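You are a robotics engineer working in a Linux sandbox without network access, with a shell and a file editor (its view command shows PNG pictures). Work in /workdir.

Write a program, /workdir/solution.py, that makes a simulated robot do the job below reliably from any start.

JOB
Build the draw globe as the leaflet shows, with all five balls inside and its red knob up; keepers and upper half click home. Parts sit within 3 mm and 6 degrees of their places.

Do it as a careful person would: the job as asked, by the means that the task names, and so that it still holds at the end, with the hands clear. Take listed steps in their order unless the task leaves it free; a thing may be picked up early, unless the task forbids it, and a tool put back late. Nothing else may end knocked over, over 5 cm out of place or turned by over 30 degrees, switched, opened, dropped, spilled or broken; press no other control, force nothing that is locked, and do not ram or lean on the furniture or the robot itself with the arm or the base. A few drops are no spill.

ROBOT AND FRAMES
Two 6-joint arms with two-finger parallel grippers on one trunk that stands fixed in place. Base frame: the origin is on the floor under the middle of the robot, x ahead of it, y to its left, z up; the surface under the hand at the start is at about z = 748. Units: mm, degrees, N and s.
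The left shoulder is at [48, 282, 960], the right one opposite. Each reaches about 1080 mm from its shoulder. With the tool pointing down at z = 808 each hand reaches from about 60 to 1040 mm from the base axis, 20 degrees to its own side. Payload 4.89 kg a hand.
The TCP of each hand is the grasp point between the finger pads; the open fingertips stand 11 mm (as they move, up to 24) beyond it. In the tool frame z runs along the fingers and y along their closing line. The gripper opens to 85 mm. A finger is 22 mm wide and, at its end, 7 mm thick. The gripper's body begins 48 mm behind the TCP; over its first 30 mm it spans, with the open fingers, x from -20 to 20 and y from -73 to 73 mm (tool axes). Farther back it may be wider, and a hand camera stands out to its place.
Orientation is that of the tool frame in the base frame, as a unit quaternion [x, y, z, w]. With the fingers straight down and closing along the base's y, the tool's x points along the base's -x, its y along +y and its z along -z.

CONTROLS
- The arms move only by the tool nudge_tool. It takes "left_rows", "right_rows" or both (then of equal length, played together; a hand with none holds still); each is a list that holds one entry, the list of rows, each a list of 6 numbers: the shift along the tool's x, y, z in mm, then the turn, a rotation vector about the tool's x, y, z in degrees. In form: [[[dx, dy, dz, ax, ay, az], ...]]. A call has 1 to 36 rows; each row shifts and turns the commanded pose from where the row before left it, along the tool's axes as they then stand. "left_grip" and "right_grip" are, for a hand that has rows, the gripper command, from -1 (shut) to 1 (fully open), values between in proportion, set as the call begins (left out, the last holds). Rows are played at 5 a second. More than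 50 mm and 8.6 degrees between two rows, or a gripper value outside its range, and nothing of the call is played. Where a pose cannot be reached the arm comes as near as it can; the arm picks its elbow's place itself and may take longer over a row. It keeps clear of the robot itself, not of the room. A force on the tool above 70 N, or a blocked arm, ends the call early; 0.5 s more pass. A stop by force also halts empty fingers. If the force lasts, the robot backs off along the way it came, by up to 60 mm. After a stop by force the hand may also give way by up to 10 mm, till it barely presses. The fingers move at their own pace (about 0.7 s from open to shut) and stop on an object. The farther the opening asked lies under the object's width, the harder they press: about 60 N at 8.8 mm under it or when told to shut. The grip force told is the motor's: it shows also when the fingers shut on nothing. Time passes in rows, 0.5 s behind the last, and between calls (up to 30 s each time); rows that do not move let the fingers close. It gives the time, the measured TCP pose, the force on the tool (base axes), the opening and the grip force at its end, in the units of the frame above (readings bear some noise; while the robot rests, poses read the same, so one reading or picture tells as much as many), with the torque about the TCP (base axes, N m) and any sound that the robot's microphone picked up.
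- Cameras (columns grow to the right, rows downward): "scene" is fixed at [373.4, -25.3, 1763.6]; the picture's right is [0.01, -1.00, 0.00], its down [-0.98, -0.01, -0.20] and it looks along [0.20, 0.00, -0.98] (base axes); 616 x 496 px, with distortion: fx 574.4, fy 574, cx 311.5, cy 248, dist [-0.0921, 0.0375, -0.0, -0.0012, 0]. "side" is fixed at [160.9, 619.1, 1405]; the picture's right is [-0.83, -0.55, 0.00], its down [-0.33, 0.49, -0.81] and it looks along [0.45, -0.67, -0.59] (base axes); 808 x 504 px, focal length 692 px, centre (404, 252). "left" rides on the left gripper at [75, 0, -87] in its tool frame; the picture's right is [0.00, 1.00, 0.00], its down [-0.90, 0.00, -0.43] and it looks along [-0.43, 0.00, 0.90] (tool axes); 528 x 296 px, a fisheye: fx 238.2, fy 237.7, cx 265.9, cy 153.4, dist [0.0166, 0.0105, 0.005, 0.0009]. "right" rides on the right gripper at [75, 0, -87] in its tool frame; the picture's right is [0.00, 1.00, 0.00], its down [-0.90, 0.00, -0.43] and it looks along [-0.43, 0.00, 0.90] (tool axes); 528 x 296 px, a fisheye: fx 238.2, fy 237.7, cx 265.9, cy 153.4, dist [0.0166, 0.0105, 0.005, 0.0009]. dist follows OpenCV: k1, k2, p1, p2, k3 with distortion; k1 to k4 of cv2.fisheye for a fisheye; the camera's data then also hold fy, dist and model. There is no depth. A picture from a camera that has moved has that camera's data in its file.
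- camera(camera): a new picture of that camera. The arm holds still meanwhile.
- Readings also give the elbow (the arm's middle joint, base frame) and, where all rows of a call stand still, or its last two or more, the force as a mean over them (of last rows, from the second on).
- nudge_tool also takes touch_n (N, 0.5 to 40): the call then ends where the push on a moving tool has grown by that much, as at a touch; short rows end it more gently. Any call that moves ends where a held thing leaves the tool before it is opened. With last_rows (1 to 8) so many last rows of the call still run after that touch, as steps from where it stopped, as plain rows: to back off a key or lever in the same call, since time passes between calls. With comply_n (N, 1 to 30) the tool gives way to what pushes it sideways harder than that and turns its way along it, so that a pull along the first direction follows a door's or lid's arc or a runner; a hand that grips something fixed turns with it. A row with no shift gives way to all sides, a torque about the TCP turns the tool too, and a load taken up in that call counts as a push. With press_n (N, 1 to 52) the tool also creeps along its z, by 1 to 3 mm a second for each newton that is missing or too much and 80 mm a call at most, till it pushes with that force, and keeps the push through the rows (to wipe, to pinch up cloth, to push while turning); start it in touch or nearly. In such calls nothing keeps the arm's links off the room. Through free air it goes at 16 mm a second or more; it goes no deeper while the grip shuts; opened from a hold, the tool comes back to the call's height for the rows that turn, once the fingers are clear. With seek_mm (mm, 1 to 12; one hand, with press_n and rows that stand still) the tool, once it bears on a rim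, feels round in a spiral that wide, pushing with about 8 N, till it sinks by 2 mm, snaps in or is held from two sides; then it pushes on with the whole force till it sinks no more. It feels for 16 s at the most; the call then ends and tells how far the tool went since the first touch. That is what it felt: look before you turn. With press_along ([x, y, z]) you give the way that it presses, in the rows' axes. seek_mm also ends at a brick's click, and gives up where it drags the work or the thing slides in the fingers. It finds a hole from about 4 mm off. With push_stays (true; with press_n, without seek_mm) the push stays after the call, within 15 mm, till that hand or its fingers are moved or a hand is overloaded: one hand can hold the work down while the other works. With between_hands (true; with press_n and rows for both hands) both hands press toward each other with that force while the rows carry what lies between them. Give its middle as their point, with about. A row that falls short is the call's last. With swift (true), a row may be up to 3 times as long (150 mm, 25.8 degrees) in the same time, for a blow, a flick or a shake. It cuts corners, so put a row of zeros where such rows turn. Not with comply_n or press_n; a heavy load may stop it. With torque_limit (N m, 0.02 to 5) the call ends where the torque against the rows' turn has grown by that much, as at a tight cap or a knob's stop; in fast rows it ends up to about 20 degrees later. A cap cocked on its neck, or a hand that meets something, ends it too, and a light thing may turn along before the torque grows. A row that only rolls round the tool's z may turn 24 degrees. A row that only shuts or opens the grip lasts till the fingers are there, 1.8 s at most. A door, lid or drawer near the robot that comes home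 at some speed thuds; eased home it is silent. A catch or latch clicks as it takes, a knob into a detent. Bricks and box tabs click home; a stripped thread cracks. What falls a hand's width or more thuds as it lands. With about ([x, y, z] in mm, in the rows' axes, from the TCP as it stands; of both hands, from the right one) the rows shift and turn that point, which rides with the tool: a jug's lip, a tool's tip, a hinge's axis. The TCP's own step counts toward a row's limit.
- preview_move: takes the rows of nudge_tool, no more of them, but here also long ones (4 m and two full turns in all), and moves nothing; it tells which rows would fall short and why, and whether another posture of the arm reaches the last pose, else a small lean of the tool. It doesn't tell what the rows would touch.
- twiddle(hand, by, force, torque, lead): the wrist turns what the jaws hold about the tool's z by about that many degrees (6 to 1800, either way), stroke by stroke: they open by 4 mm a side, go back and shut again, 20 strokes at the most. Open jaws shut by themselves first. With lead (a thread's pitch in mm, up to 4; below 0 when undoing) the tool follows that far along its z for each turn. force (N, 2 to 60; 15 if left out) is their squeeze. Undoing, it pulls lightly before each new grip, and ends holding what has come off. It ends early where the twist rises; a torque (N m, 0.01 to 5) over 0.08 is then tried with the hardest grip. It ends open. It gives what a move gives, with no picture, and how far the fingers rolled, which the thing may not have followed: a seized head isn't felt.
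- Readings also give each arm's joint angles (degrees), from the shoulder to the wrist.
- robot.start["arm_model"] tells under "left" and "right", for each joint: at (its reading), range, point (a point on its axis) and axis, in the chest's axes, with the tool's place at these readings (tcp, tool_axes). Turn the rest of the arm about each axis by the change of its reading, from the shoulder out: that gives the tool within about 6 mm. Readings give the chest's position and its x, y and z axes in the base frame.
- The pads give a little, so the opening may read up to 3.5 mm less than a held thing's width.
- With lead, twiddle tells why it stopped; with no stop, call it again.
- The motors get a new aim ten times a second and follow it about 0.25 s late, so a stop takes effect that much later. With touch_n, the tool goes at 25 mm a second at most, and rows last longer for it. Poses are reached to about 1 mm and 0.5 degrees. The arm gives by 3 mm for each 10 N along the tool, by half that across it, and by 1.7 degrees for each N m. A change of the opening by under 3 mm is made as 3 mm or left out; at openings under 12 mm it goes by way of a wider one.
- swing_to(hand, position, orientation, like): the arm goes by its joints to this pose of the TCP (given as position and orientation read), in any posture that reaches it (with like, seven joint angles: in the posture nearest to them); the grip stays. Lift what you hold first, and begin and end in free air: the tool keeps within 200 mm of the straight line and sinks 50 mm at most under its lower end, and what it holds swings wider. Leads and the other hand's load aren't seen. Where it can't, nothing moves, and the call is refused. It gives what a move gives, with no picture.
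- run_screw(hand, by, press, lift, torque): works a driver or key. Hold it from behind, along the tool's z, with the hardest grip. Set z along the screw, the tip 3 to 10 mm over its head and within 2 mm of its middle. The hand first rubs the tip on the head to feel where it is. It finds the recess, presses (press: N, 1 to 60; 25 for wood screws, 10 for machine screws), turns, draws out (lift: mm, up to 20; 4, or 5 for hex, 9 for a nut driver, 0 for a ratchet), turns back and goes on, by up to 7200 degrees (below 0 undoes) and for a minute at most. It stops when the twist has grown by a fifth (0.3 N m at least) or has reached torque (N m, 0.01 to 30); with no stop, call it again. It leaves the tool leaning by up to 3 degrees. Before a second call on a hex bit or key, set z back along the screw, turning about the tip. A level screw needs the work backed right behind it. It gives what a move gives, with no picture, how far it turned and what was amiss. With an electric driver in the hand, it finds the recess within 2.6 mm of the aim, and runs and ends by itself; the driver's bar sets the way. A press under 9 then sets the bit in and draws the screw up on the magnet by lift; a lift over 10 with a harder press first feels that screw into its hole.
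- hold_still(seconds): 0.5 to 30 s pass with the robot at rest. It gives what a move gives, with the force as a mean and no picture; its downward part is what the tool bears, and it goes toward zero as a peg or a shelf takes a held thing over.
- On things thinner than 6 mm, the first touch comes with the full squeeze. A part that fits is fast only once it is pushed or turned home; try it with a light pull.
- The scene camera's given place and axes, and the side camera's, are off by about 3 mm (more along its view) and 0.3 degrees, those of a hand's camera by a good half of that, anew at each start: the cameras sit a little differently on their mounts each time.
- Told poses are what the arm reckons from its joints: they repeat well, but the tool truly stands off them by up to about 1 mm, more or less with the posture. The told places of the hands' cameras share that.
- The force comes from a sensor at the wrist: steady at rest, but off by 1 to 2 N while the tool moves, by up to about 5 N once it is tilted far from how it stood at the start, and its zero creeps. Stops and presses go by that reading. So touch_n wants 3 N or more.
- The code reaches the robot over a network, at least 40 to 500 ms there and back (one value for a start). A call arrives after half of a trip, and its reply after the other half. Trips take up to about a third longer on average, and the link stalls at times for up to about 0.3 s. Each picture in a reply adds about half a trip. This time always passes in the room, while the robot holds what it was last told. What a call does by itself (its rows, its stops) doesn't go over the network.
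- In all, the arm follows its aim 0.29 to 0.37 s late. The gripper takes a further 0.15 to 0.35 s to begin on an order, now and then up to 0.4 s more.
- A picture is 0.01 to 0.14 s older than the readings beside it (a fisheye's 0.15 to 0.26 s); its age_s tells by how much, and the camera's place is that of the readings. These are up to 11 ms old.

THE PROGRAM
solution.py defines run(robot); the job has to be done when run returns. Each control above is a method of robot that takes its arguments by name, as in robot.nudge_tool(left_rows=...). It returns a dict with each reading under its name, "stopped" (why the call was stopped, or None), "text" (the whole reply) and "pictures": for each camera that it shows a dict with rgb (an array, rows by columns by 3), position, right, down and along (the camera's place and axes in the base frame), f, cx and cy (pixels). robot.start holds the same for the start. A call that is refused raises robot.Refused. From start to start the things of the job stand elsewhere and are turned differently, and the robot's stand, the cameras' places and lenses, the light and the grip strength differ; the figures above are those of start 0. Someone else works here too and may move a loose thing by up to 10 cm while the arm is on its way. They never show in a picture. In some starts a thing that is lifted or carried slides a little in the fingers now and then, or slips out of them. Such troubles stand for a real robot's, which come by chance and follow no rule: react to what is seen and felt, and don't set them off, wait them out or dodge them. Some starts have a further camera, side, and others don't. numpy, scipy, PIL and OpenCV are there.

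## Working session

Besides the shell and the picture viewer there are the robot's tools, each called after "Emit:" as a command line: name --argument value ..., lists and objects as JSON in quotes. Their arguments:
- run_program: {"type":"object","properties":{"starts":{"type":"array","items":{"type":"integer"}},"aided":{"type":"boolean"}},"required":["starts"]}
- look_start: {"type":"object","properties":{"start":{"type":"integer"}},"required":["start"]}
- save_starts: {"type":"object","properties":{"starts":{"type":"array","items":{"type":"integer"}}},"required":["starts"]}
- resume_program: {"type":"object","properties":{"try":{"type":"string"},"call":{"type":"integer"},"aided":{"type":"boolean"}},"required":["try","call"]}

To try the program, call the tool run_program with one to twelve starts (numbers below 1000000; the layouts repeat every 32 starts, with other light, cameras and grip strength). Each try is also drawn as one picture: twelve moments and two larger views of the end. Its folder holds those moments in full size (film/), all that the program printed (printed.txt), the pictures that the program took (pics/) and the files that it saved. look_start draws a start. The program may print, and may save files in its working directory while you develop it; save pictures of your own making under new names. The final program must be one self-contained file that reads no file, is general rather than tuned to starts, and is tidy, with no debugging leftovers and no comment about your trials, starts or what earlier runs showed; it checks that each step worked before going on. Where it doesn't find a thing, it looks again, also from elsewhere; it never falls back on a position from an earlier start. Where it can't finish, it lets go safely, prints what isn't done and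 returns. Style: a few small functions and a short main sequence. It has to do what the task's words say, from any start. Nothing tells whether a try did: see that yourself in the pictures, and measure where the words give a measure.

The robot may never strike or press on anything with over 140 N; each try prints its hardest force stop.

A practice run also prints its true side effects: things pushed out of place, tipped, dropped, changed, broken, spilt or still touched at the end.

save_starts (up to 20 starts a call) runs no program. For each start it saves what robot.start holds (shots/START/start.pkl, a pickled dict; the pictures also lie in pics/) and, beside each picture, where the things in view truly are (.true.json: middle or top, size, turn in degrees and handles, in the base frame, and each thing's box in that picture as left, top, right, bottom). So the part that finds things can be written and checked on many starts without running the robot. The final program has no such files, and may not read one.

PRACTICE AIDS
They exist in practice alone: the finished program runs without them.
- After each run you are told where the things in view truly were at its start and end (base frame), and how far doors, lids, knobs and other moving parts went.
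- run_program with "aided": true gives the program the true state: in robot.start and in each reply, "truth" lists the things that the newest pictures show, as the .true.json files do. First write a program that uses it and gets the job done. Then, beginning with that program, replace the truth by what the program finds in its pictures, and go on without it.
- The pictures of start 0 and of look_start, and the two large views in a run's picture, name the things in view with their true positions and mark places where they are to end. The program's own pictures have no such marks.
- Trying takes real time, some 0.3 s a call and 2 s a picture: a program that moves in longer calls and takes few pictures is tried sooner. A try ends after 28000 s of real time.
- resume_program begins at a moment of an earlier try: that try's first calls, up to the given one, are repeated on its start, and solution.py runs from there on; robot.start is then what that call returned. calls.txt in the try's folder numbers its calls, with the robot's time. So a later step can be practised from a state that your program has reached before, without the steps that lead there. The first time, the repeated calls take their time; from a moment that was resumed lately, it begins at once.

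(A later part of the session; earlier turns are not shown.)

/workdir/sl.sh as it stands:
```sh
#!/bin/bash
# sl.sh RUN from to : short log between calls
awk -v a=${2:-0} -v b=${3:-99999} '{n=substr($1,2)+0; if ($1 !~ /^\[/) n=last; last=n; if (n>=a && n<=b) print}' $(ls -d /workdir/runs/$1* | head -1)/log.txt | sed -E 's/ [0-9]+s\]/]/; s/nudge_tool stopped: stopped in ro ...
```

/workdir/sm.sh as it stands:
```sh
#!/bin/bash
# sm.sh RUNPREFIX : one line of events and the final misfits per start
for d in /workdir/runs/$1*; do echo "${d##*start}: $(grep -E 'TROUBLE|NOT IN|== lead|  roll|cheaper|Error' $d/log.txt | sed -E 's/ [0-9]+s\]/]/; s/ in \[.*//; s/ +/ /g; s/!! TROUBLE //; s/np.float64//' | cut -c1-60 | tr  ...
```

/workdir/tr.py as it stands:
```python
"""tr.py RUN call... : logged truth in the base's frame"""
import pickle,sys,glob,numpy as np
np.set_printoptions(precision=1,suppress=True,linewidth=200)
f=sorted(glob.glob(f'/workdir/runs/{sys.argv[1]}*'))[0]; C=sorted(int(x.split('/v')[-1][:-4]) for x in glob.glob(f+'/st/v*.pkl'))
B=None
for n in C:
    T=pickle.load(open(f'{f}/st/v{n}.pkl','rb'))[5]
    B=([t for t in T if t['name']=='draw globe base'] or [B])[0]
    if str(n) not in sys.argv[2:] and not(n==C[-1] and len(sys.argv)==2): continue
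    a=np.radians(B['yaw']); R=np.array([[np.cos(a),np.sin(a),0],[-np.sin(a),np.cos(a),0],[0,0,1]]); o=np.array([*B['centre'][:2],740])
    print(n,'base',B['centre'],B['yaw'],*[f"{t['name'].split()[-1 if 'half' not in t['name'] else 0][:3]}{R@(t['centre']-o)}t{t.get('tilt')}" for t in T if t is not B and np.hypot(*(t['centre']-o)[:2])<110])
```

Emit:
run_program --starts '[34,36,48,45,50,51,52,54,55]' --aided true

```text
start 34: the program ran to its end; ended at 2443 s after 953 calls; force stops 0; side effects: none; picture: runs/021_start34/film.png
truly, at the start (base frame, mm): draw globe base middle [690.0, -20.0, 752.0], turned -90.0 degrees; forked upright middle [601.0, 311.0, 799.0], turned -83.0 degrees; forked upright middle [502.0, -111.0, 799.0], turned -27.0 degrees; lower globe half middle [755.0, 188.0, 779.0], turned -90.0 degrees; number ball middle [547.0, -124.0, 747.0], turned 76.0 degrees; number ball middle [736.0, -330.0, 747.0], turned -144.0 degrees; number ball middle [618.0, 61.0, 747.0], turned -158.0 degrees; number ball middle [572.0, -210.0, 755.0], turned 37.0 degrees; number ball middle [790.0, -315.0, 755.0], turned 155.0 degrees; hand wheel middle [507.0, 70.0, 761.0], turned -127.0 degrees; axle keeper middle [807.0, -10.0, 748.0], turned -76.0 degrees; axle keeper middle [594.0, -87.0, 748.0], turned 12.0 degrees; upper globe half middle [724.0, -230.0, 785.0], turned 96.0 degrees; folded blue t-shirt middle [656.0, 458.0, 791.0], turned -90.0 degrees; folded blue t-shirt middle [658.0, 465.0, 771.0], turned -89.0 degrees; folded blue t-shirt middle [646.0, 459.0, 750.0], turned -91.0 degrees
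truly, at the end (base frame, mm): draw globe base middle [691.0, -20.0, 752.0], turned -90.0 degrees; forked upright middle [691.0, 53.0, 805.0], turned -90.0 degrees; forked upright middle [691.0, -93.0, 805.0], turned -91.0 degrees; lower globe half middle [692.0, -18.0, 825.0], turned -90.0 degrees; number ball middle [692.0, -32.0, 813.0], turned 30.0 degrees; number ball middle [702.0, -21.0, 813.0], turned -42.0 degrees; number ball middle [680.0, -23.0, 813.0], turned -38.0 degrees; number ball middle [683.0, -9.0, 813.0], turned -114.0 degrees; hand wheel middle [691.0, -111.0, 850.0], turned -90.0 degrees; axle keeper middle [692.0, 53.0, 867.0], turned 90.0 degrees; axle keeper middle [691.0, -93.0, 867.0], turned -90.0 degrees; upper globe half middle [691.0, -18.0, 888.0], turned 138.0 degrees; thumb nut middle [560.0, -505.0, 756.0], turned -90.0 degrees; folded blue t-shirt middle [656.0, 458.0, 791.0], turned -90.0 degrees; bridge bar middle [560.0, -675.0, 754.0], turned -90.0 degrees; thumb nut middle [560.0, -430.0, 756.0], turned -90.0 degrees
keeper: it was moved
hand wheel: it slipped out of the fingers
hand wheel: it is not where it was
upper half: it does not go in
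Not done: keeper was not heard to click

start 36: the program ran to its end; ended at 1042 s after 381 calls; force stops 0; side effects: none; picture: runs/021_start36/film.png
truly, at the start (base frame, mm): draw globe base middle [723.0, 79.0, 752.0], turned -13.0 degrees; forked upright middle [561.0, 410.0, 799.0], turned -10.0 degrees; forked upright middle [669.0, 303.0, 807.0], turned 31.0 degrees; lower globe half middle [755.0, 288.0, 779.0], turned -90.0 degrees; number ball middle [604.0, -101.0, 755.0], turned -48.0 degrees; number ball middle [787.0, -233.0, 747.0], turned 150.0 degrees; number ball middle [667.0, -178.0, 755.0], turned 165.0 degrees; number ball middle [574.0, 117.0, 747.0], turned 162.0 degrees; number ball middle [527.0, -14.0, 747.0], turned 58.0 degrees; hand wheel middle [519.0, 136.0, 761.0], turned 134.0 degrees; axle keeper middle [610.0, 313.0, 756.0], turned 6.0 degrees; axle keeper middle [675.0, 207.0, 756.0], turned -71.0 degrees; upper globe half middle [746.0, -139.0, 785.0], turned -89.0 degrees; batter funnel middle [755.0, -365.0, 800.0], turned -90.0 degrees; drip catcher middle [630.0, -330.0, 761.0], turned -90.0 degrees; thumb nut middle [560.0, -330.0, 756.0], turned -90.0 degrees
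truly, at the end (base frame, mm): draw globe base middle [721.0, 81.0, 752.0], turned -14.0 degrees; forked upright middle [650.0, 99.0, 805.0], turned 166.0 degrees; forked upright middle [792.0, 64.0, 805.0], turned -14.0 degrees; lower globe half middle [719.0, 82.0, 825.0], turned 167.0 degrees; number ball middle [719.0, 94.0, 813.0], turned -66.0 degrees; number ball middle [766.0, -305.0, 755.0], turned 152.0 degrees; number ball middle [714.0, 70.0, 813.0], turned -157.0 degrees; number ball middle [707.0, 84.0, 813.0], turned -82.0 degrees; number ball middle [725.0, 80.0, 813.0], turned 69.0 degrees; hand wheel middle [808.0, 61.0, 850.0], turned 166.0 degrees; axle keeper middle [792.0, 64.0, 867.0], turned 166.0 degrees; axle keeper middle [650.0, 99.0, 867.0], turned 166.0 degrees; upper globe half middle [746.0, -139.0, 785.0], turned -89.0 degrees; folded blue t-shirt middle [656.0, 558.0, 791.0], turned -90.0 degrees; bridge bar middle [560.0, -575.0, 754.0], turned -90.0 degrees; folded blue t-shirt middle [658.0, 565.0, 771.0], turned -89.0 degrees
ball: it slipped out of the fingers
ball: there is no room to grasp it
ball: there is no room to grasp it
ball: there is no room to grasp it
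ball: there is no room to grasp it
ball: there is no room to grasp it
ball: there is no room to grasp it
ball: there is no room to grasp it
ball: there is no room to grasp it
ball: there is no room to grasp it
ball: there is no room to grasp it
Not done: ball not fitted (1); upper half not fitted (1)

start 48: the program ran to its end; ended at 1090 s after 426 calls; force stops 0; side effects: none; picture: runs/021_start48/film.png
truly, at the start (base frame, mm): draw globe base middle [667.0, -26.0, 752.0], turned -90.0 degrees; forked upright middle [839.0, -108.0, 799.0], turned -167.0 degrees; forked upright middle [871.0, 52.0, 799.0], turned 92.0 degrees; lower globe half middle [645.0, -238.0, 779.0], turned 90.0 degrees; number ball middle [814.0, 288.0, 747.0], turned -82.0 degrees; number ball middle [758.0, 45.0, 747.0], turned 71.0 degrees; number ball middle [826.0, 32.0, 747.0], turned 51.0 degrees; number ball middle [912.0, -75.0, 747.0], turned -165.0 degrees; number ball middle [590.0, 275.0, 747.0], turned -38.0 degrees; hand wheel middle [898.0, 2.0, 761.0], turned -145.0 degrees; axle keeper middle [782.0, 1.0, 748.0], turned -45.0 degrees; axle keeper middle [784.0, -60.0, 748.0], turned 22.0 degrees; upper globe half middle [685.0, 202.0, 785.0], turned 1.0 degrees; batter funnel middle [645.0, 415.0, 800.0], turned 90.0 degrees; drip catcher middle [770.0, 380.0, 761.0], turned 90.0 degrees; draw globe leaflet middle [461.0, 6.0, 873.0], turned 90.0 degrees
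truly, at the end (base frame, mm): draw globe base middle [669.0, -25.0, 752.0], turned -90.0 degrees; forked upright middle [669.0, -98.0, 805.0], turned -90.0 degrees; forked upright middle [669.0, 48.0, 805.0], turned 90.0 degrees; lower globe half middle [670.0, -25.0, 825.0], turned 90.0 degrees; number ball middle [675.0, -12.0, 813.0], turned 172.0 degrees; number ball middle [656.0, -26.0, 813.0], turned 107.0 degrees; number ball middle [669.0, -25.0, 820.0], turned 93.0 degrees; number ball middle [683.0, -25.0, 813.0], turned -90.0 degrees; number ball middle [674.0, -37.0, 813.0], turned 51.0 degrees; hand wheel middle [669.0, -115.0, 850.0], turned -90.0 degrees; axle keeper middle [669.0, 48.0, 867.0], turned -90.0 degrees; axle keeper middle [669.0, -98.0, 867.0], turned -90.0 degrees; upper globe half middle [670.0, -25.0, 888.0], turned -19.0 degrees; batter dispenser leaflet middle [459.0, 625.0, 873.0], turned 90.0 degrees; batter funnel middle [645.0, 415.0, 800.0], turned 90.0 degrees; square post middle [620.0, 795.0, 829.0], turned 90.0 degrees
keeper: it was moved
ball: it slipped out of the fingers
The draw globe is built.

start 45: the program ran to its end; ended at 1264 s after 473 calls; force stops 0; side effects: none; picture: runs/021_start45/film.png
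truly, at the start (base frame, mm): draw globe base middle [690.0, 130.0, 752.0], turned -90.0 degrees; forked upright middle [579.0, 412.0, 807.0], turned -40.0 degrees; forked upright middle [542.0, 301.0, 807.0], turned 163.0 degrees; lower globe half middle [755.0, 338.0, 779.0], turned -90.0 degrees; number ball middle [581.0, -82.0, 755.0], turned -114.0 degrees; number ball middle [608.0, 218.0, 747.0], turned -45.0 degrees; number ball middle [518.0, 75.0, 747.0], turned 177.0 degrees; number ball middle [600.0, -14.0, 755.0], turned 5.0 degrees; number ball middle [731.0, -163.0, 755.0], turned -30.0 degrees; hand wheel middle [568.0, 66.0, 761.0], turned 4.0 degrees; axle keeper middle [659.0, 358.0, 756.0], turned 147.0 degrees; axle keeper middle [610.0, 106.0, 748.0], turned 172.0 degrees; upper globe half middle [715.0, -76.0, 785.0], turned -3.0 degrees; batter funnel middle [755.0, -315.0, 800.0], turned -90.0 degrees; drip catcher middle [630.0, -280.0, 761.0], turned -90.0 degrees; thumb nut middle [560.0, -280.0, 756.0], turned -90.0 degrees
truly, at the end (base frame, mm): draw globe base middle [690.0, 130.0, 752.0], turned -90.0 degrees; forked upright middle [691.0, 203.0, 805.0], turned -90.0 degrees; forked upright middle [690.0, 57.0, 805.0], turned 90.0 degrees; lower globe half middle [691.0, 132.0, 825.0], turned -90.0 degrees; number ball middle [702.0, 129.0, 813.0], turned -158.0 degrees; number ball middle [696.0, 142.0, 813.0], turned -36.0 degrees; number ball middle [691.0, 118.0, 813.0], turned -87.0 degrees; number ball middle [681.0, 141.0, 813.0], turned -93.0 degrees; number ball middle [679.0, 126.0, 813.0], turned 47.0 degrees; hand wheel middle [691.0, 40.0, 850.0], turned 90.0 degrees; axle keeper middle [690.0, 57.0, 867.0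], turned -90.0 degrees; axle keeper middle [691.0, 203.0, 867.0], turned 90.0 degrees; upper globe half middle [691.0, 132.0, 888.0], turned -6.0 degrees; folded blue t-shirt middle [656.0, 608.0, 791.0], turned -90.0 degrees; bridge bar middle [560.0, -525.0, 754.0], turned -90.0 degrees; folded blue t-shirt middle [658.0, 615.0, 771.0], turned -89.0 degrees
hand wheel: it slid in the fingers
The draw globe is built.

start 50: the program ran to its end; ended at 1602 s after 466 calls; force stops 0; side effects: none; picture: runs/021_start50/film.png
truly, at the start (base frame, mm): draw globe base middle [604.0, -50.0, 752.0], turned -2.0 degrees; forked upright middle [438.0, 176.0, 807.0], turned 70.0 degrees; forked upright middle [489.0, 162.0, 807.0], turned -18.0 degrees; lower globe half middle [713.0, 267.0, 779.0], turned 179.0 degrees; number ball middle [465.0, -353.0, 747.0], turned -28.0 degrees; number ball middle [677.0, -137.0, 747.0], turned 48.0 degrees; number ball middle [423.0, -123.0, 747.0], turned 70.0 degrees; number ball middle [464.0, -73.0, 747.0], turned -122.0 degrees; number ball middle [693.0, 38.0, 747.0], turned -101.0 degrees; hand wheel middle [499.0, -359.0, 761.0], turned -121.0 degrees; axle keeper middle [444.0, 54.0, 748.0], turned 15.0 degrees; axle keeper middle [702.0, 83.0, 748.0], turned 146.0 degrees; upper globe half middle [609.0, -267.0, 785.0], turned 157.0 degrees; batter funnel middle [655.0, -465.0, 800.0], turned -90.0 degrees; drip catcher middle [530.0, -430.0, 761.0], turned -90.0 degrees; thumb nut middle [460.0, -430.0, 756.0], turned -90.0 degrees
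truly, at the end (base frame, mm): draw globe base middle [592.0, -49.0, 752.0], turned -2.0 degrees; forked upright middle [518.0, -46.0, 805.0], turned -2.0 degrees; forked upright middle [665.0, -52.0, 805.0], turned 178.0 degrees; lower globe half middle [593.0, -49.0, 825.0], turned 178.0 degrees; number ball middle [600.0, -38.0, 813.0], turned 125.0 degrees; number ball middle [596.0, -60.0, 813.0], turned -72.0 degrees; number ball middle [584.0, -40.0, 813.0], turned 94.0 degrees; number ball middle [464.0, -73.0, 747.0], turned -122.0 degrees; number ball middle [693.0, 38.0, 747.0], turned -101.0 degrees; hand wheel middle [722.0, -55.0, 748.0], turned 76.0 degrees; axle keeper middle [518.0, -46.0, 867.0], turned 178.0 degrees; axle keeper middle [665.0, -52.0, 867.0], turned 178.0 degrees; upper globe half middle [609.0, -267.0, 785.0], turned 157.0 degrees; folded blue t-shirt middle [556.0, 458.0, 791.0], turned -90.0 degrees; batter funnel middle [655.0, -465.0, 800.0], turned -90.0 degrees; thumb nut middle [460.0, -505.0, 756.0], turned -90.0 degrees
lower half: it is not seen in its place
ball: it is not where it was
ball: there is no room to grasp it
ball: there is no room to touch it
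ball: there is no room to touch it
ball: there is no room to touch it
ball: there is no room to touch it
ball: there is no room to touch it
ball: there is no room to touch it
ball: there is no room to touch it
ball: there is no room to touch it
ball: there is no room to touch it
ball: there is no room to touch it
Not done: ball not fitted (2); upper half not fitted (1); hand wheel 10 mm and 1 degrees off its place

start 51: the program ran to its end; ended at 1282 s after 514 calls; force stops 0; side effects: none; picture: runs/021_start51/film.png
truly, at the start (base frame, mm): draw globe base middle [697.0, 27.0, 752.0], turned -92.0 degrees; forked upright middle [593.0, 349.0, 799.0], turned -95.0 degrees; forked upright middle [507.0, 182.0, 799.0], turned -179.0 degrees; lower globe half middle [755.0, 238.0, 779.0], turned -90.0 degrees; number ball middle [671.0, 147.0, 747.0], turned -23.0 degrees; number ball middle [806.0, -238.0, 755.0], turned 175.0 degrees; number ball middle [567.0, 3.0, 751.0], turned -89.0 degrees; number ball middle [787.0, 93.0, 747.0], turned 174.0 degrees; number ball middle [493.0, -153.0, 747.0], turned -123.0 degrees; hand wheel middle [543.0, 124.0, 761.0], turned 111.0 degrees; axle keeper middle [604.0, 158.0, 756.0], turned -79.0 degrees; axle keeper middle [603.0, 117.0, 748.0], turned 60.0 degrees; upper globe half middle [704.0, -179.0, 785.0], turned -90.0 degrees; thumb nut middle [560.0, -380.0, 756.0], turned -90.0 degrees; drip catcher middle [630.0, -380.0, 761.0], turned -90.0 degrees; batter funnel middle [755.0, -415.0, 800.0], turned -90.0 degrees
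truly, at the end (base frame, mm): draw globe base middle [696.0, 28.0, 752.0], turned -92.0 degrees; forked upright middle [695.0, -45.0, 805.0], turned 88.0 degrees; forked upright middle [699.0, 101.0, 805.0], turned -92.0 degrees; lower globe half middle [697.0, 29.0, 825.0], turned -91.0 degrees; number ball middle [690.0, 18.0, 813.0], turned 52.0 degrees; number ball middle [709.0, 33.0, 813.0], turned -137.0 degrees; number ball middle [686.0, 32.0, 813.0], turned 33.0 degrees; number ball middle [697.0, 42.0, 813.0], turned -89.0 degrees; hand wheel middle [695.0, -63.0, 850.0], turned -91.0 degrees; axle keeper middle [699.0, 101.0, 867.0], turned 88.0 degrees; axle keeper middle [695.0, -45.0, 867.0], turned -91.0 degrees; upper globe half middle [697.0, 29.0, 888.0], turned -90.0 degrees; folded blue t-shirt middle [656.0, 508.0, 791.0], turned -90.0 degrees; bridge bar middle [560.0, -625.0, 754.0], turned -90.0 degrees; thumb nut middle [560.0, -455.0, 756.0], turned -90.0 degrees; folded blue t-shirt middle [658.0, 515.0, 771.0], turned -89.0 degrees
upright: it slipped out of the fingers
upright: the fingers met something
The draw globe is built.

start 52: the program ran to its end; ended at 1009 s after 423 calls; force stops 0; side effects: none; picture: runs/021_start52/film.png
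truly, at the start (base frame, mm): draw globe base middle [690.0, 30.0, 752.0], turned -90.0 degrees; forked upright middle [808.0, -14.0, 799.0], turned -77.0 degrees; forked upright middle [507.0, -58.0, 799.0], turned 63.0 degrees; lower globe half middle [755.0, 238.0, 779.0], turned -90.0 degrees; number ball middle [539.0, -295.0, 747.0], turned -2.0 degrees; number ball middle [614.0, -277.0, 747.0], turned -149.0 degrees; number ball middle [576.0, -304.0, 747.0], turned -7.0 degrees; number ball middle [794.0, -83.0, 747.0], turned -110.0 degrees; number ball middle [707.0, -87.0, 747.0], turned -161.0 degrees; hand wheel middle [530.0, -11.0, 761.0], turned -108.0 degrees; axle keeper middle [531.0, 352.0, 748.0], turned 135.0 degrees; axle keeper middle [582.0, -54.0, 748.0], turned 167.0 degrees; upper globe half middle [713.0, -181.0, 785.0], turned -84.0 degrees; thumb nut middle [560.0, -380.0, 756.0], turned -90.0 degrees; drip catcher middle [630.0, -380.0, 761.0], turned -90.0 degrees; thumb nut middle [560.0, -455.0, 756.0], turned -90.0 degrees
truly, at the end (base frame, mm): draw globe base middle [690.0, 29.0, 752.0], turned -90.0 degrees; forked upright middle [690.0, 102.0, 805.0], turned -90.0 degrees; forked upright middle [690.0, -44.0, 805.0], turned 90.0 degrees; lower globe half middle [691.0, 31.0, 825.0], turned -90.0 degrees; number ball middle [699.0, 22.0, 813.0], turned 112.0 degrees; number ball middle [687.0, 43.0, 813.0], turned -157.0 degrees; number ball middle [685.0, 19.0, 813.0], turned 12.0 degrees; number ball middle [678.0, 32.0, 813.0], turned 122.0 degrees; number ball middle [701.0, 37.0, 813.0], turned 155.0 degrees; hand wheel middle [690.0, -61.0, 850.0], turned -91.0 degrees; axle keeper middle [690.0, 102.0, 867.0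], turned 89.0 degrees; axle keeper middle [690.0, -44.0, 867.0], turned -90.0 degrees; upper globe half middle [689.0, 31.0, 888.0], turned -105.0 degrees; folded blue t-shirt middle [656.0, 508.0, 791.0], turned -90.0 degrees; bridge bar middle [560.0, -625.0, 754.0], turned -90.0 degrees; thumb nut middle [560.0, -455.0, 756.0], turned -90.0 degrees
The draw globe is built.

start 54: the program ran to its end; ended at 853 s after 370 calls; force stops 0; side effects: none; picture: runs/021_start54/film.png
truly, at the start (base frame, mm): draw globe base middle [690.0, 80.0, 752.0], turned -90.0 degrees; forked upright middle [562.0, 408.0, 799.0], turned 40.0 degrees; forked upright middle [604.0, 161.0, 799.0], turned 55.0 degrees; lower globe half middle [755.0, 288.0, 779.0], turned -90.0 degrees; number ball middle [528.0, 23.0, 747.0], turned -72.0 degrees; number ball middle [667.0, -91.0, 755.0], turned 97.0 degrees; number ball middle [514.0, -143.0, 747.0], turned -163.0 degrees; number ball middle [794.0, 70.0, 747.0], turned -144.0 degrees; number ball middle [621.0, -75.0, 755.0], turned 144.0 degrees; hand wheel middle [526.0, -22.0, 761.0], turned -15.0 degrees; axle keeper middle [521.0, 184.0, 748.0], turned -17.0 degrees; axle keeper middle [591.0, 244.0, 756.0], turned -152.0 degrees; upper globe half middle [760.0, -145.0, 785.0], turned -90.0 degrees; thumb nut middle [560.0, -330.0, 756.0], turned -90.0 degrees; drip catcher middle [630.0, -330.0, 761.0], turned -90.0 degrees; thumb nut middle [560.0, -405.0, 756.0], turned -90.0 degrees
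truly, at the end (base frame, mm): draw globe base middle [690.0, 80.0, 752.0], turned -91.0 degrees; forked upright middle [690.0, 154.0, 805.0], turned 89.0 degrees; forked upright middle [689.0, 8.0, 805.0], turned 89.0 degrees; lower globe half middle [689.0, 82.0, 825.0], turned -91.0 degrees; number ball middle [689.0, 82.0, 820.0], turned 10.0 degrees; number ball middle [688.0, 96.0, 813.0], turned 159.0 degrees; number ball middle [701.0, 88.0, 813.0], turned -102.0 degrees; number ball middle [683.0, 70.0, 813.0], turned -64.0 degrees; number ball middle [698.0, 73.0, 813.0], turned 101.0 degrees; hand wheel middle [689.0, -10.0, 850.0], turned 89.0 degrees; axle keeper middle [689.0, 8.0, 867.0], turned -89.0 degrees; axle keeper middle [690.0, 154.0, 867.0], turned 89.0 degrees; upper globe half middle [691.0, 82.0, 888.0], turned -58.0 degrees; folded blue t-shirt middle [656.0, 558.0, 791.0], turned -90.0 degrees; bridge bar middle [560.0, -575.0, 754.0], turned -90.0 degrees; folded blue t-shirt middle [658.0, 565.0, 771.0], turned -89.0 degrees
The draw globe is built.

start 55: the program ran to its end; ended at 976 s after 415 calls; force stops 0; side effects: none; picture: runs/021_start55/film.png
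truly, at the start (base frame, mm): draw globe base middle [690.0, 80.0, 752.0], turned -90.0 degrees; forked upright middle [662.0, 367.0, 807.0], turned -166.0 degrees; forked upright middle [785.0, 144.0, 799.0], turned -28.0 degrees; lower globe half middle [755.0, 288.0, 779.0], turned -90.0 degrees; number ball middle [500.0, -212.0, 747.0], turned -21.0 degrees; number ball middle [592.0, -180.0, 755.0], turned -1.0 degrees; number ball middle [541.0, 119.0, 747.0], turned 42.0 degrees; number ball middle [788.0, -227.0, 747.0], turned 35.0 degrees; number ball middle [789.0, -26.0, 747.0], turned 162.0 degrees; hand wheel middle [592.0, 154.0, 761.0], turned 177.0 degrees; axle keeper middle [607.0, 301.0, 756.0], turned 29.0 degrees; axle keeper middle [575.0, 3.0, 748.0], turned 157.0 degrees; upper globe half middle [709.0, -131.0, 785.0], turned -82.0 degrees; folded blue t-shirt middle [656.0, 558.0, 791.0], turned -90.0 degrees; thumb nut middle [560.0, -330.0, 756.0], turned -90.0 degrees; drip catcher middle [630.0, -330.0, 761.0], turned -90.0 degrees
truly, at the end (base frame, mm): draw globe base middle [690.0, 80.0, 752.0], turned -90.0 degrees; forked upright middle [690.0, 153.0, 805.0], turned -90.0 degrees; forked upright middle [690.0, 7.0, 805.0], turned -90.0 degrees; lower globe half middle [690.0, 81.0, 825.0], turned -90.0 degrees; number ball middle [691.0, 95.0, 813.0], turned 12.0 degrees; number ball middle [677.0, 85.0, 813.0], turned -141.0 degrees; number ball middle [690.0, 68.0, 813.0], turned 138.0 degrees; number ball middle [703.0, 86.0, 813.0], turned 39.0 degrees; number ball middle [690.0, 81.0, 820.0], turned 70.0 degrees; hand wheel middle [691.0, -9.0, 850.0], turned -90.0 degrees; axle keeper middle [690.0, 153.0, 867.0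], turned 90.0 degrees; axle keeper middle [690.0, 7.0, 867.0], turned -90.0 degrees; upper globe half middle [691.0, 81.0, 888.0], turned -54.0 degrees; folded blue t-shirt middle [656.0, 558.0, 791.0], turned -90.0 degrees; bridge bar middle [560.0, -575.0, 754.0], turned -90.0 degrees; folded blue t-shirt middle [658.0, 565.0, 771.0], turned -89.0 degrees
ball: the fingers did not close on it as planned
The draw globe is built.
```

```bash
cd /workdir; cat /tmp/o3.txt | tail -3; ./sm.sh 021
```

```text
8   stopover keeper
8 TROUBLE there is no room to grasp it ['fit_one', 'fetch', 'pick', 'pick_up', 'reach_for']
8 done 1164 56 305s
34: [127] it was moved;[141] cheaper 19.5 3.2;[224] == lead lower half [-0.0 0.8 0.0];[257] it slipped out of the fingers;[272] it is not where it was;[312] it is not where it was;[358] it is not where it was;[398] it is not where it was;[438] it is not where it was;[490] it is not where it was;[530] it is not where it was;[570] it is not where it was;[843] NOT IN;[853] NOT IN;[863] NOT IN;[873] NOT IN;[878] it does not go in;[910] == lead hand wheel [0.0 7.8 0.0];[924] == lead hand wheel [-0.0 6.8 0.0];[938] == lead hand wheel [0.0 6.8 0.0];  real 2535s cpu 550s rss 425
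36: [202] NOT IN;[236] it slipped out of the fingers;[326] roll (22, None);[326] cheaper 22.0 22.0;[326] there is no room to grasp it;[332] roll (22, None);[332] cheaper 22.0 22.0;[332] there is no room to grasp it;[338] roll (22, None);[338] cheaper 22.0 22.0;[338] there is no room to grasp it;[344] roll (22, None);[344] cheaper 22.0 22.0;[344] there is no room to grasp it;[350] roll (22, None);[350] cheaper 22.0 22.0;[350] there is no room to grasp it;[356] roll (22, None);[356] cheaper 22.0 22.0;[356] there is no room to grasp it;[362] roll (22, None);[362] cheaper 22.0 22.0;[362] there is no room to grasp it;[368] roll (22, None);[368] cheaper 22.0 22.0;[368] there is no room to grasp it;[374] roll (22, None);[374] cheaper 22.0 22.0;[374] there is no room to grasp it;[380] roll (22, None);[380] cheaper 22.0 22.0;[380] there is no room to grasp it;  real 1171s cpu 258s rss 387
45: [121] roll ((2.0321853035218416), array([ 8.3, -8.3, 0.0]));[136] cheaper 22.0 2.6;[183] cheaper 22.0 6.4;[247] it slid in the fingers;[457] == lead hand wheel [0.0 8.6 0.0];  real 1293s cpu 189s rss 386
48: [123] cheaper 22.0 2.1;[126] it was moved;[174] cheaper 22.0 5.0;[343] it slipped out of the fingers;  real 1237s cpu 191s rss 388
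50: [116] it is not seen in its place;[180] cheaper 22.0 2.7;[240] NOT IN;[258] == lead lower half [ 9.5 -0.3 -0.0];[277] == lead lower half [ 2.5 -0.1 -0.0];[292] == lead hand wheel [14.9 -0.5 -0.0];[385] it is not where it was;[398] roll (22, None);[398] cheaper 22.0 22.0;[405] there is no room to grasp it;[411] roll ((14.33177028010583), array([-9.6, -9.6, 0.0]));[411] there is no room to touch it;[417] roll ((14.855612790533113), array([-9.6, -9.6, 0.0]));[417] there is no room to touch it;[423] roll ((14.095945128588498), array([-9.6, -9.6, 0.0]));[423] there is no room to touch it;[429] roll ((13.607233018549781), array([-9.6, -9.6, 0.0]));[429] there is no room to touch it;[435] roll ((13.582078896474679), array([-9.6, -9.6, 0.0]));[435] there is no room to touch it;[441] roll ((15.406058300313589), array([-9.6, -9.6, 0.0]));[441] there is no room to touch it;[447] roll ((13.944101648381878), array([-9.6, -9.6, 0.0]));[447] there is no room to touch it;[453] roll ((13.559505855179246), array([-9.6, -9.6, 0.0]));[453] there is no room to touch it;[459] roll ((14.455335005615494), array([-9.6, -9.6, 0.0]));[459] there is no room to touch it;[465] roll ((13.421341153988893), array([-9.6, -9.6, 0.0]));[465] there is no room to touch it;  real 1817s cpu 542s rss 390
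51: [56] it slipped out of the fingers;[70] roll ((3.3013414409761634), array([49.4, 0.2, 0.0]));[116] roll ((3.9634192309811804), array([23.9, 24.1, 0.0]));[131] cheaper 22.0 4.6;[136] the fingers met something;[144] cheaper 22.0 9.5;[246] cheaper 13.7 2.0;[324] == lead hand wheel [-0.2 -8.2 0.0];[499] == lead hand wheel [ 0.2 8.5 -0.0];  real 1376s cpu 183s rss 391
52: [170] cheaper 22.0 2.0;[381] it is not where it was;[408] == lead hand wheel [-0.0 9.9 0.0];  real 1038s cpu 144s rss 810
54:   real 947s cpu 118s rss 385
55: [146] cheaper 22.0 2.1;[223] == lead lower half [ 0.0 -0.6 0.0];[271] the fingers did not close on it as planned;  real 1036s cpu 140s rss 386
```

```bash
cd /workdir; sed -i 's/| cut -c1-60 | tr/| cut -c1-60 | uniq -f1 | tr/' sm.sh; W=175 ./sl.sh 021_start50 105 300 | grep -vE "like (relocate|check_globe)|held gap|there True|^\[[0-9]+\] touch"; python tr.py 021_start50 109 116 238 245 247 251 258 277 292
```

```text
[108] sighted 0.54 [-0.1 -0.3 -0.1] err[-0.2 -0.5 -0.3] tilt 0/0 yaw 178/-99.0
[110] short -2.5 F [-0.8 0.6 -1.7]
[116] globe low[2.9 -0.6] upr[0.2 -0.0] upr[-0.2 -0.0] base moved [-0.2 -0.1 0.0]
[116] like fit_one lower half 0.20 err[0.1 8.7 30.8] tilt 1/0 yaw 178/-99.0
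[116] !! TROUBLE it is not seen in its place in ['build', 'repeat', 'g', 'fit_one']
[116] == lower half (real 492s cpu 75s)
[123] like inspect ball 0.61 err[0.4 -1.8 2.2] tilt 0/9 yaw 169/48.0
[123] like inspect ball 0.71 err[0.7 -1.1 0.5] tilt 0/0 yaw 51/-101.0
[129] like inspect ball 0.75 err[0.4 -1.8 2.2] tilt 0/9 yaw 169/48.0
[129] like inspect ball 0.80 err[0.7 -1.1 0.5] tilt 0/0 yaw 51/-101.0
[129] like inspect ball 0.76 err[0.7 -1.3 3.7] tilt 0/0 yaw 132/-122.0
[129] pick right cost 0.0 tilt 0/0 w 8 at [17.5 -40.5 80.0] up [0.0 0.0 1.0]
[139] sighted 0.53 [0.6 0.4 0.0] err[2.2 -0.3 -0.3] tilt 0/0 yaw -1/179.0
[141] short 0.2 F [0.2 1.0 -0.9]
[147] globe low[-0.7 -0.5] upr[0.2 0.3] upr[-0.1 0.1] base moved [0.3 0.1 -0.1]
[147] like fit_one lower half 1.20 err[0.7 -1.0 0.7] tilt 0/1 yaw -2/178.0
[147] == keeper (real 556s cpu 83s)
[154] like inspect ball 0.63 err[0.7 -1.3 3.7] tilt 0/0 yaw 132/-122.0
[154] pick left cost 6.0 tilt 45/45 w 34.0 at [-149.7 73.1 8.0] up [-1.0 0.0 -0.0]
[164] sighted 0.54 [-0.2 -0.2 -0.4] err[0.5 -1.1 -0.2] tilt 0/0 yaw -2/178.0
[166] short 2.1 F [1.0 2.8 1.7]
[167] press 15 moved [-0.1 -0.3 -0.5] clicked False
[168] | heard: snap
[168] press 25 moved [-0.8 -0.3 -1.3] clicked True
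[174] globe low[-0.8 -0.4] upr[0.1 0.2] upr[0.1 0.1] kee[0.3 0.1] base moved [0.0 0.0 0.1]
[174] == keeper (real 610s cpu 88s)
[180] like inspect ball 0.78 err[0.7 -1.1 0.5] tilt 0/0 yaw 51/-101.0
[180] cheaper 22.0 2.7
[180] pick left cost 2.7 tilt 4/0 w 20.5 at [115.7 100.8 9.0] up [1.0 -0.1 0.0]
[191] short 2.4 F [-0.4 0.4 0.2]
[195] == keeper (real 747s cpu 149s)
[201] pick left cost 6.4 tilt 60/30 w 34.0 at [-0.7 169.8 16.0] up [1.0 0.0 0.0]
[211] sighted 0.57 [-0.1 -0.3 -0.3] err[0.8 -1.0 -0.1] tilt 1/1 yaw 178/178.0
[213] short 2.0 F [0.3 2.4 1.5]
[214] press 15 moved [0.9 -0.3 -0.5] clicked False
[215] | heard: snap
[215] press 25 moved [-0.7 -0.3 -1.4] clicked True
[221] globe low[-0.8 -0.5] upr[0.1 -0.0] upr[0.2 -0.0] kee[0.0 0.3] kee[0.9 0.3] base moved [0.0 -0.2 0.0]
[221] == hand wheel (real 793s cpu 154s)
[228] pick right cost 2.5 tilt 15/15 w 43 at [-90.2 -338.8 21.6] up [0.0 0.0 1.0]
[238] sighted 0.61 [-0.2 -0.5 -0.2] err[0.3 -1.3 0.6] tilt 1/1 yaw -2/178.0
[240] short 7.9 F [0.1 1.3 0.8]
[240] NOT IN
[245] globe low[-2.8 -0.5] upr[-0.6 0.0] upr[0.6 -0.1] kee[-2.2 0.1] kee[1.4 0.3] base moved [-4.5 -0.4 -0.3]
[247] sighted 0.59 [-0.2 -0.2 -0.1] err[0.9 -1.4 -0.2] tilt 1/2 yaw -2/178.0
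[249] short -6.0 F [1.3 1.6 3.7]
[258] globe low[-9.5 -0.3] upr[-7.4 -0.1] upr[-6.5 -0.1] han[-2.4 -0.8] kee[-8.7 -0.1] kee[-4.8 0.4] base moved [-0.6 0.2 0.0]
[258] like fit_one hand wheel 1.14 err[1.4 -1.3 -0.5] tilt 1/1 yaw -2/178.0
[258] == lead lower half [9.5 -0.3 -0.0]
[261] sighted 0.56 [-0.1 0.2 -0.2] 
[277] globe low[-2.5 0.1] upr[-3.0 0.5] upr[-1.8 -0.3] han[-8.0 -0.3] kee[-5.2 0.5] kee[-0.7 -0.6] base moved [-5.2 0.7 0.5]
[277] == lead lower half [2.5 -0.1 -0.0]
[280] sighted 0.40 [0.0 -0.1 -0.3] 
[292] globe low[-0.1 -0.1] upr[-1.5 0.5] upr[-1.3 -0.2] han[-8.9 -0.5] kee[-1.7 0.3] kee[-0.6 -0.6] base moved [-0.5 0.6 -0.7]
[292] == lead hand wheel [14.9 -0.5 -0.0]
[295] sighted 0.66 [0.1 0.0 -0.2] 
116 base [604.0, -50.0, 752.0] -2.0 upr[-73.   -0.5  65. ]t0 upr[73.   0.5 65. ]t0 low[  3.4 -10.9  55. ]t0
238 base [604.0, -50.0, 752.0] -2.0 upr[-73.   -0.5  65. ]t0 upr[73.1 -0.5 65. ]t0 low[-1. -1. 85.]t0 kee[-73.   -0.5 127. ]t0 kee[ 73.1  -0.5 127. ]t0
245 base [600.0, -51.0, 752.0] -2.0 upr[-74.1   0.4  65. ]t1 upr[73.   0.5 65. ]t0 low[-4.  -0.1 86. ]t1 whe[ -9.7 -38.4 208. ]t15 kee[-76.1   0.3 127. ]t1 kee[ 73.    0.5 127. ]t0
247 base [600.0, -51.0, 752.0] -2.0 upr[-74.1   0.4  65. ]t1 upr[73.   0.5 65. ]t0 low[-4.  -0.1 86. ]t1 kee[-76.1   0.3 127. ]t1 kee[ 73.    0.5 127. ]t0
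258 base [592.0, -50.0, 752.0] -2.0 upr[-74.   -0.6  65. ]t1 upr[73.1 -0.5 65. ]t0 low[-3.  -1.1 86. ]t1 whe[ 94.1  -0.7 110. ]t1 kee[-75.   -0.6 127. ]t1 kee[ 73.1  -0.5 127. ]t0
277 base [592.0, -50.0, 752.0] -2.0 upr[-75.1   0.4  65. ]t2 upr[73.   0.5 65. ]t0 low[ 2.   0.1 86. ]t0 whe[ 99.    1.5 110. ]t0 kee[-76.1   0.3 127. ]t2 kee[ 74.    0.6 127. ]t0
292 base [592.0, -49.0, 752.0] -2.0 upr[-74.1   0.4  65. ]t0 upr[73.1 -0.5 65. ]t0 low[ 1. -1. 85.]t1 whe[ 98.1  -0.6 110. ]t1 kee[-74.1   0.4 127. ]t0 kee[ 73.1  -0.5 127. ]t0
```

```bash
cd /workdir && wc -l src/*.py && cat build.sh && ls runs | tail -30 && cat sm.sh sl.sh
```

```text
  194 src/a_geometry.py
  201 src/b_models.py
  268 src/c_vision.py
   98 src/d_find.py
  185 src/e_arm.py
   60 src/f_plan.py
  240 src/g_cell.py
  215 src/h_steps.py
  215 src/i_build.py
 1676 total
#!/bin/sh
# usage: build.sh [snippet ...]   (snippets from exp/ are appended)
cd /workdir
cat src/*.py > solution.py
for f in "$@"; do cat exp/$f.py >> solution.py; done
python -c "import ast;ast.parse(open('/workdir/solution.py').read())" && wc -l solution.py
018_start5
018_start7
018_start9
019_start0
019_start1
019_start14
019_start24
019_start7
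019_start9
020_start34
020_start35
020_start36
020_start38
020_start40
020_start42
020_start43
020_start44
020_start45
020_start47
020_start48
020_start56
021_start34
021_start36
021_start45
021_start48
021_start50
021_start51
021_start52
021_start54
021_start55
#!/bin/bash
# sm.sh RUNPREFIX : one line of events and the final misfits per start
for d in /workdir/runs/$1*; do echo "${d##*start}: $(grep -E 'TROUBLE|NOT IN|== lead|  roll|cheaper|Error' $d/log.txt | sed -E 's/ [0-9]+s\]/]/; s/ in \[.*//; s/ +/ /g; s/!! TROUBLE //; s/np.float64//' | cut -c1-60 | uniq -f1 | tr '\n' ';') $(grep END $d/log.txt | sed 's/.*END//')"; done
#!/bin/bash
# sl.sh RUN from to : short log between calls
awk -v a=${2:-0} -v b=${3:-99999} '{n=substr($1,2)+0; if ($1 !~ /^\[/) n=last; last=n; if (n>=a && n<=b) print}' $(ls -d /workdir/runs/$1* | head -1)/log.txt | sed -E 's/ [0-9]+s\]/]/; s/nudge_tool stopped: stopped in row [0-9]+ \((left|right) hand\): the force on the tool changed by as much as was asked/touch/; s/ \| heard: None//; s/nudge_tool stopped: None//; s/  +/ /g; s/\[ /[/g' | cut -c1-${W:-170}
```

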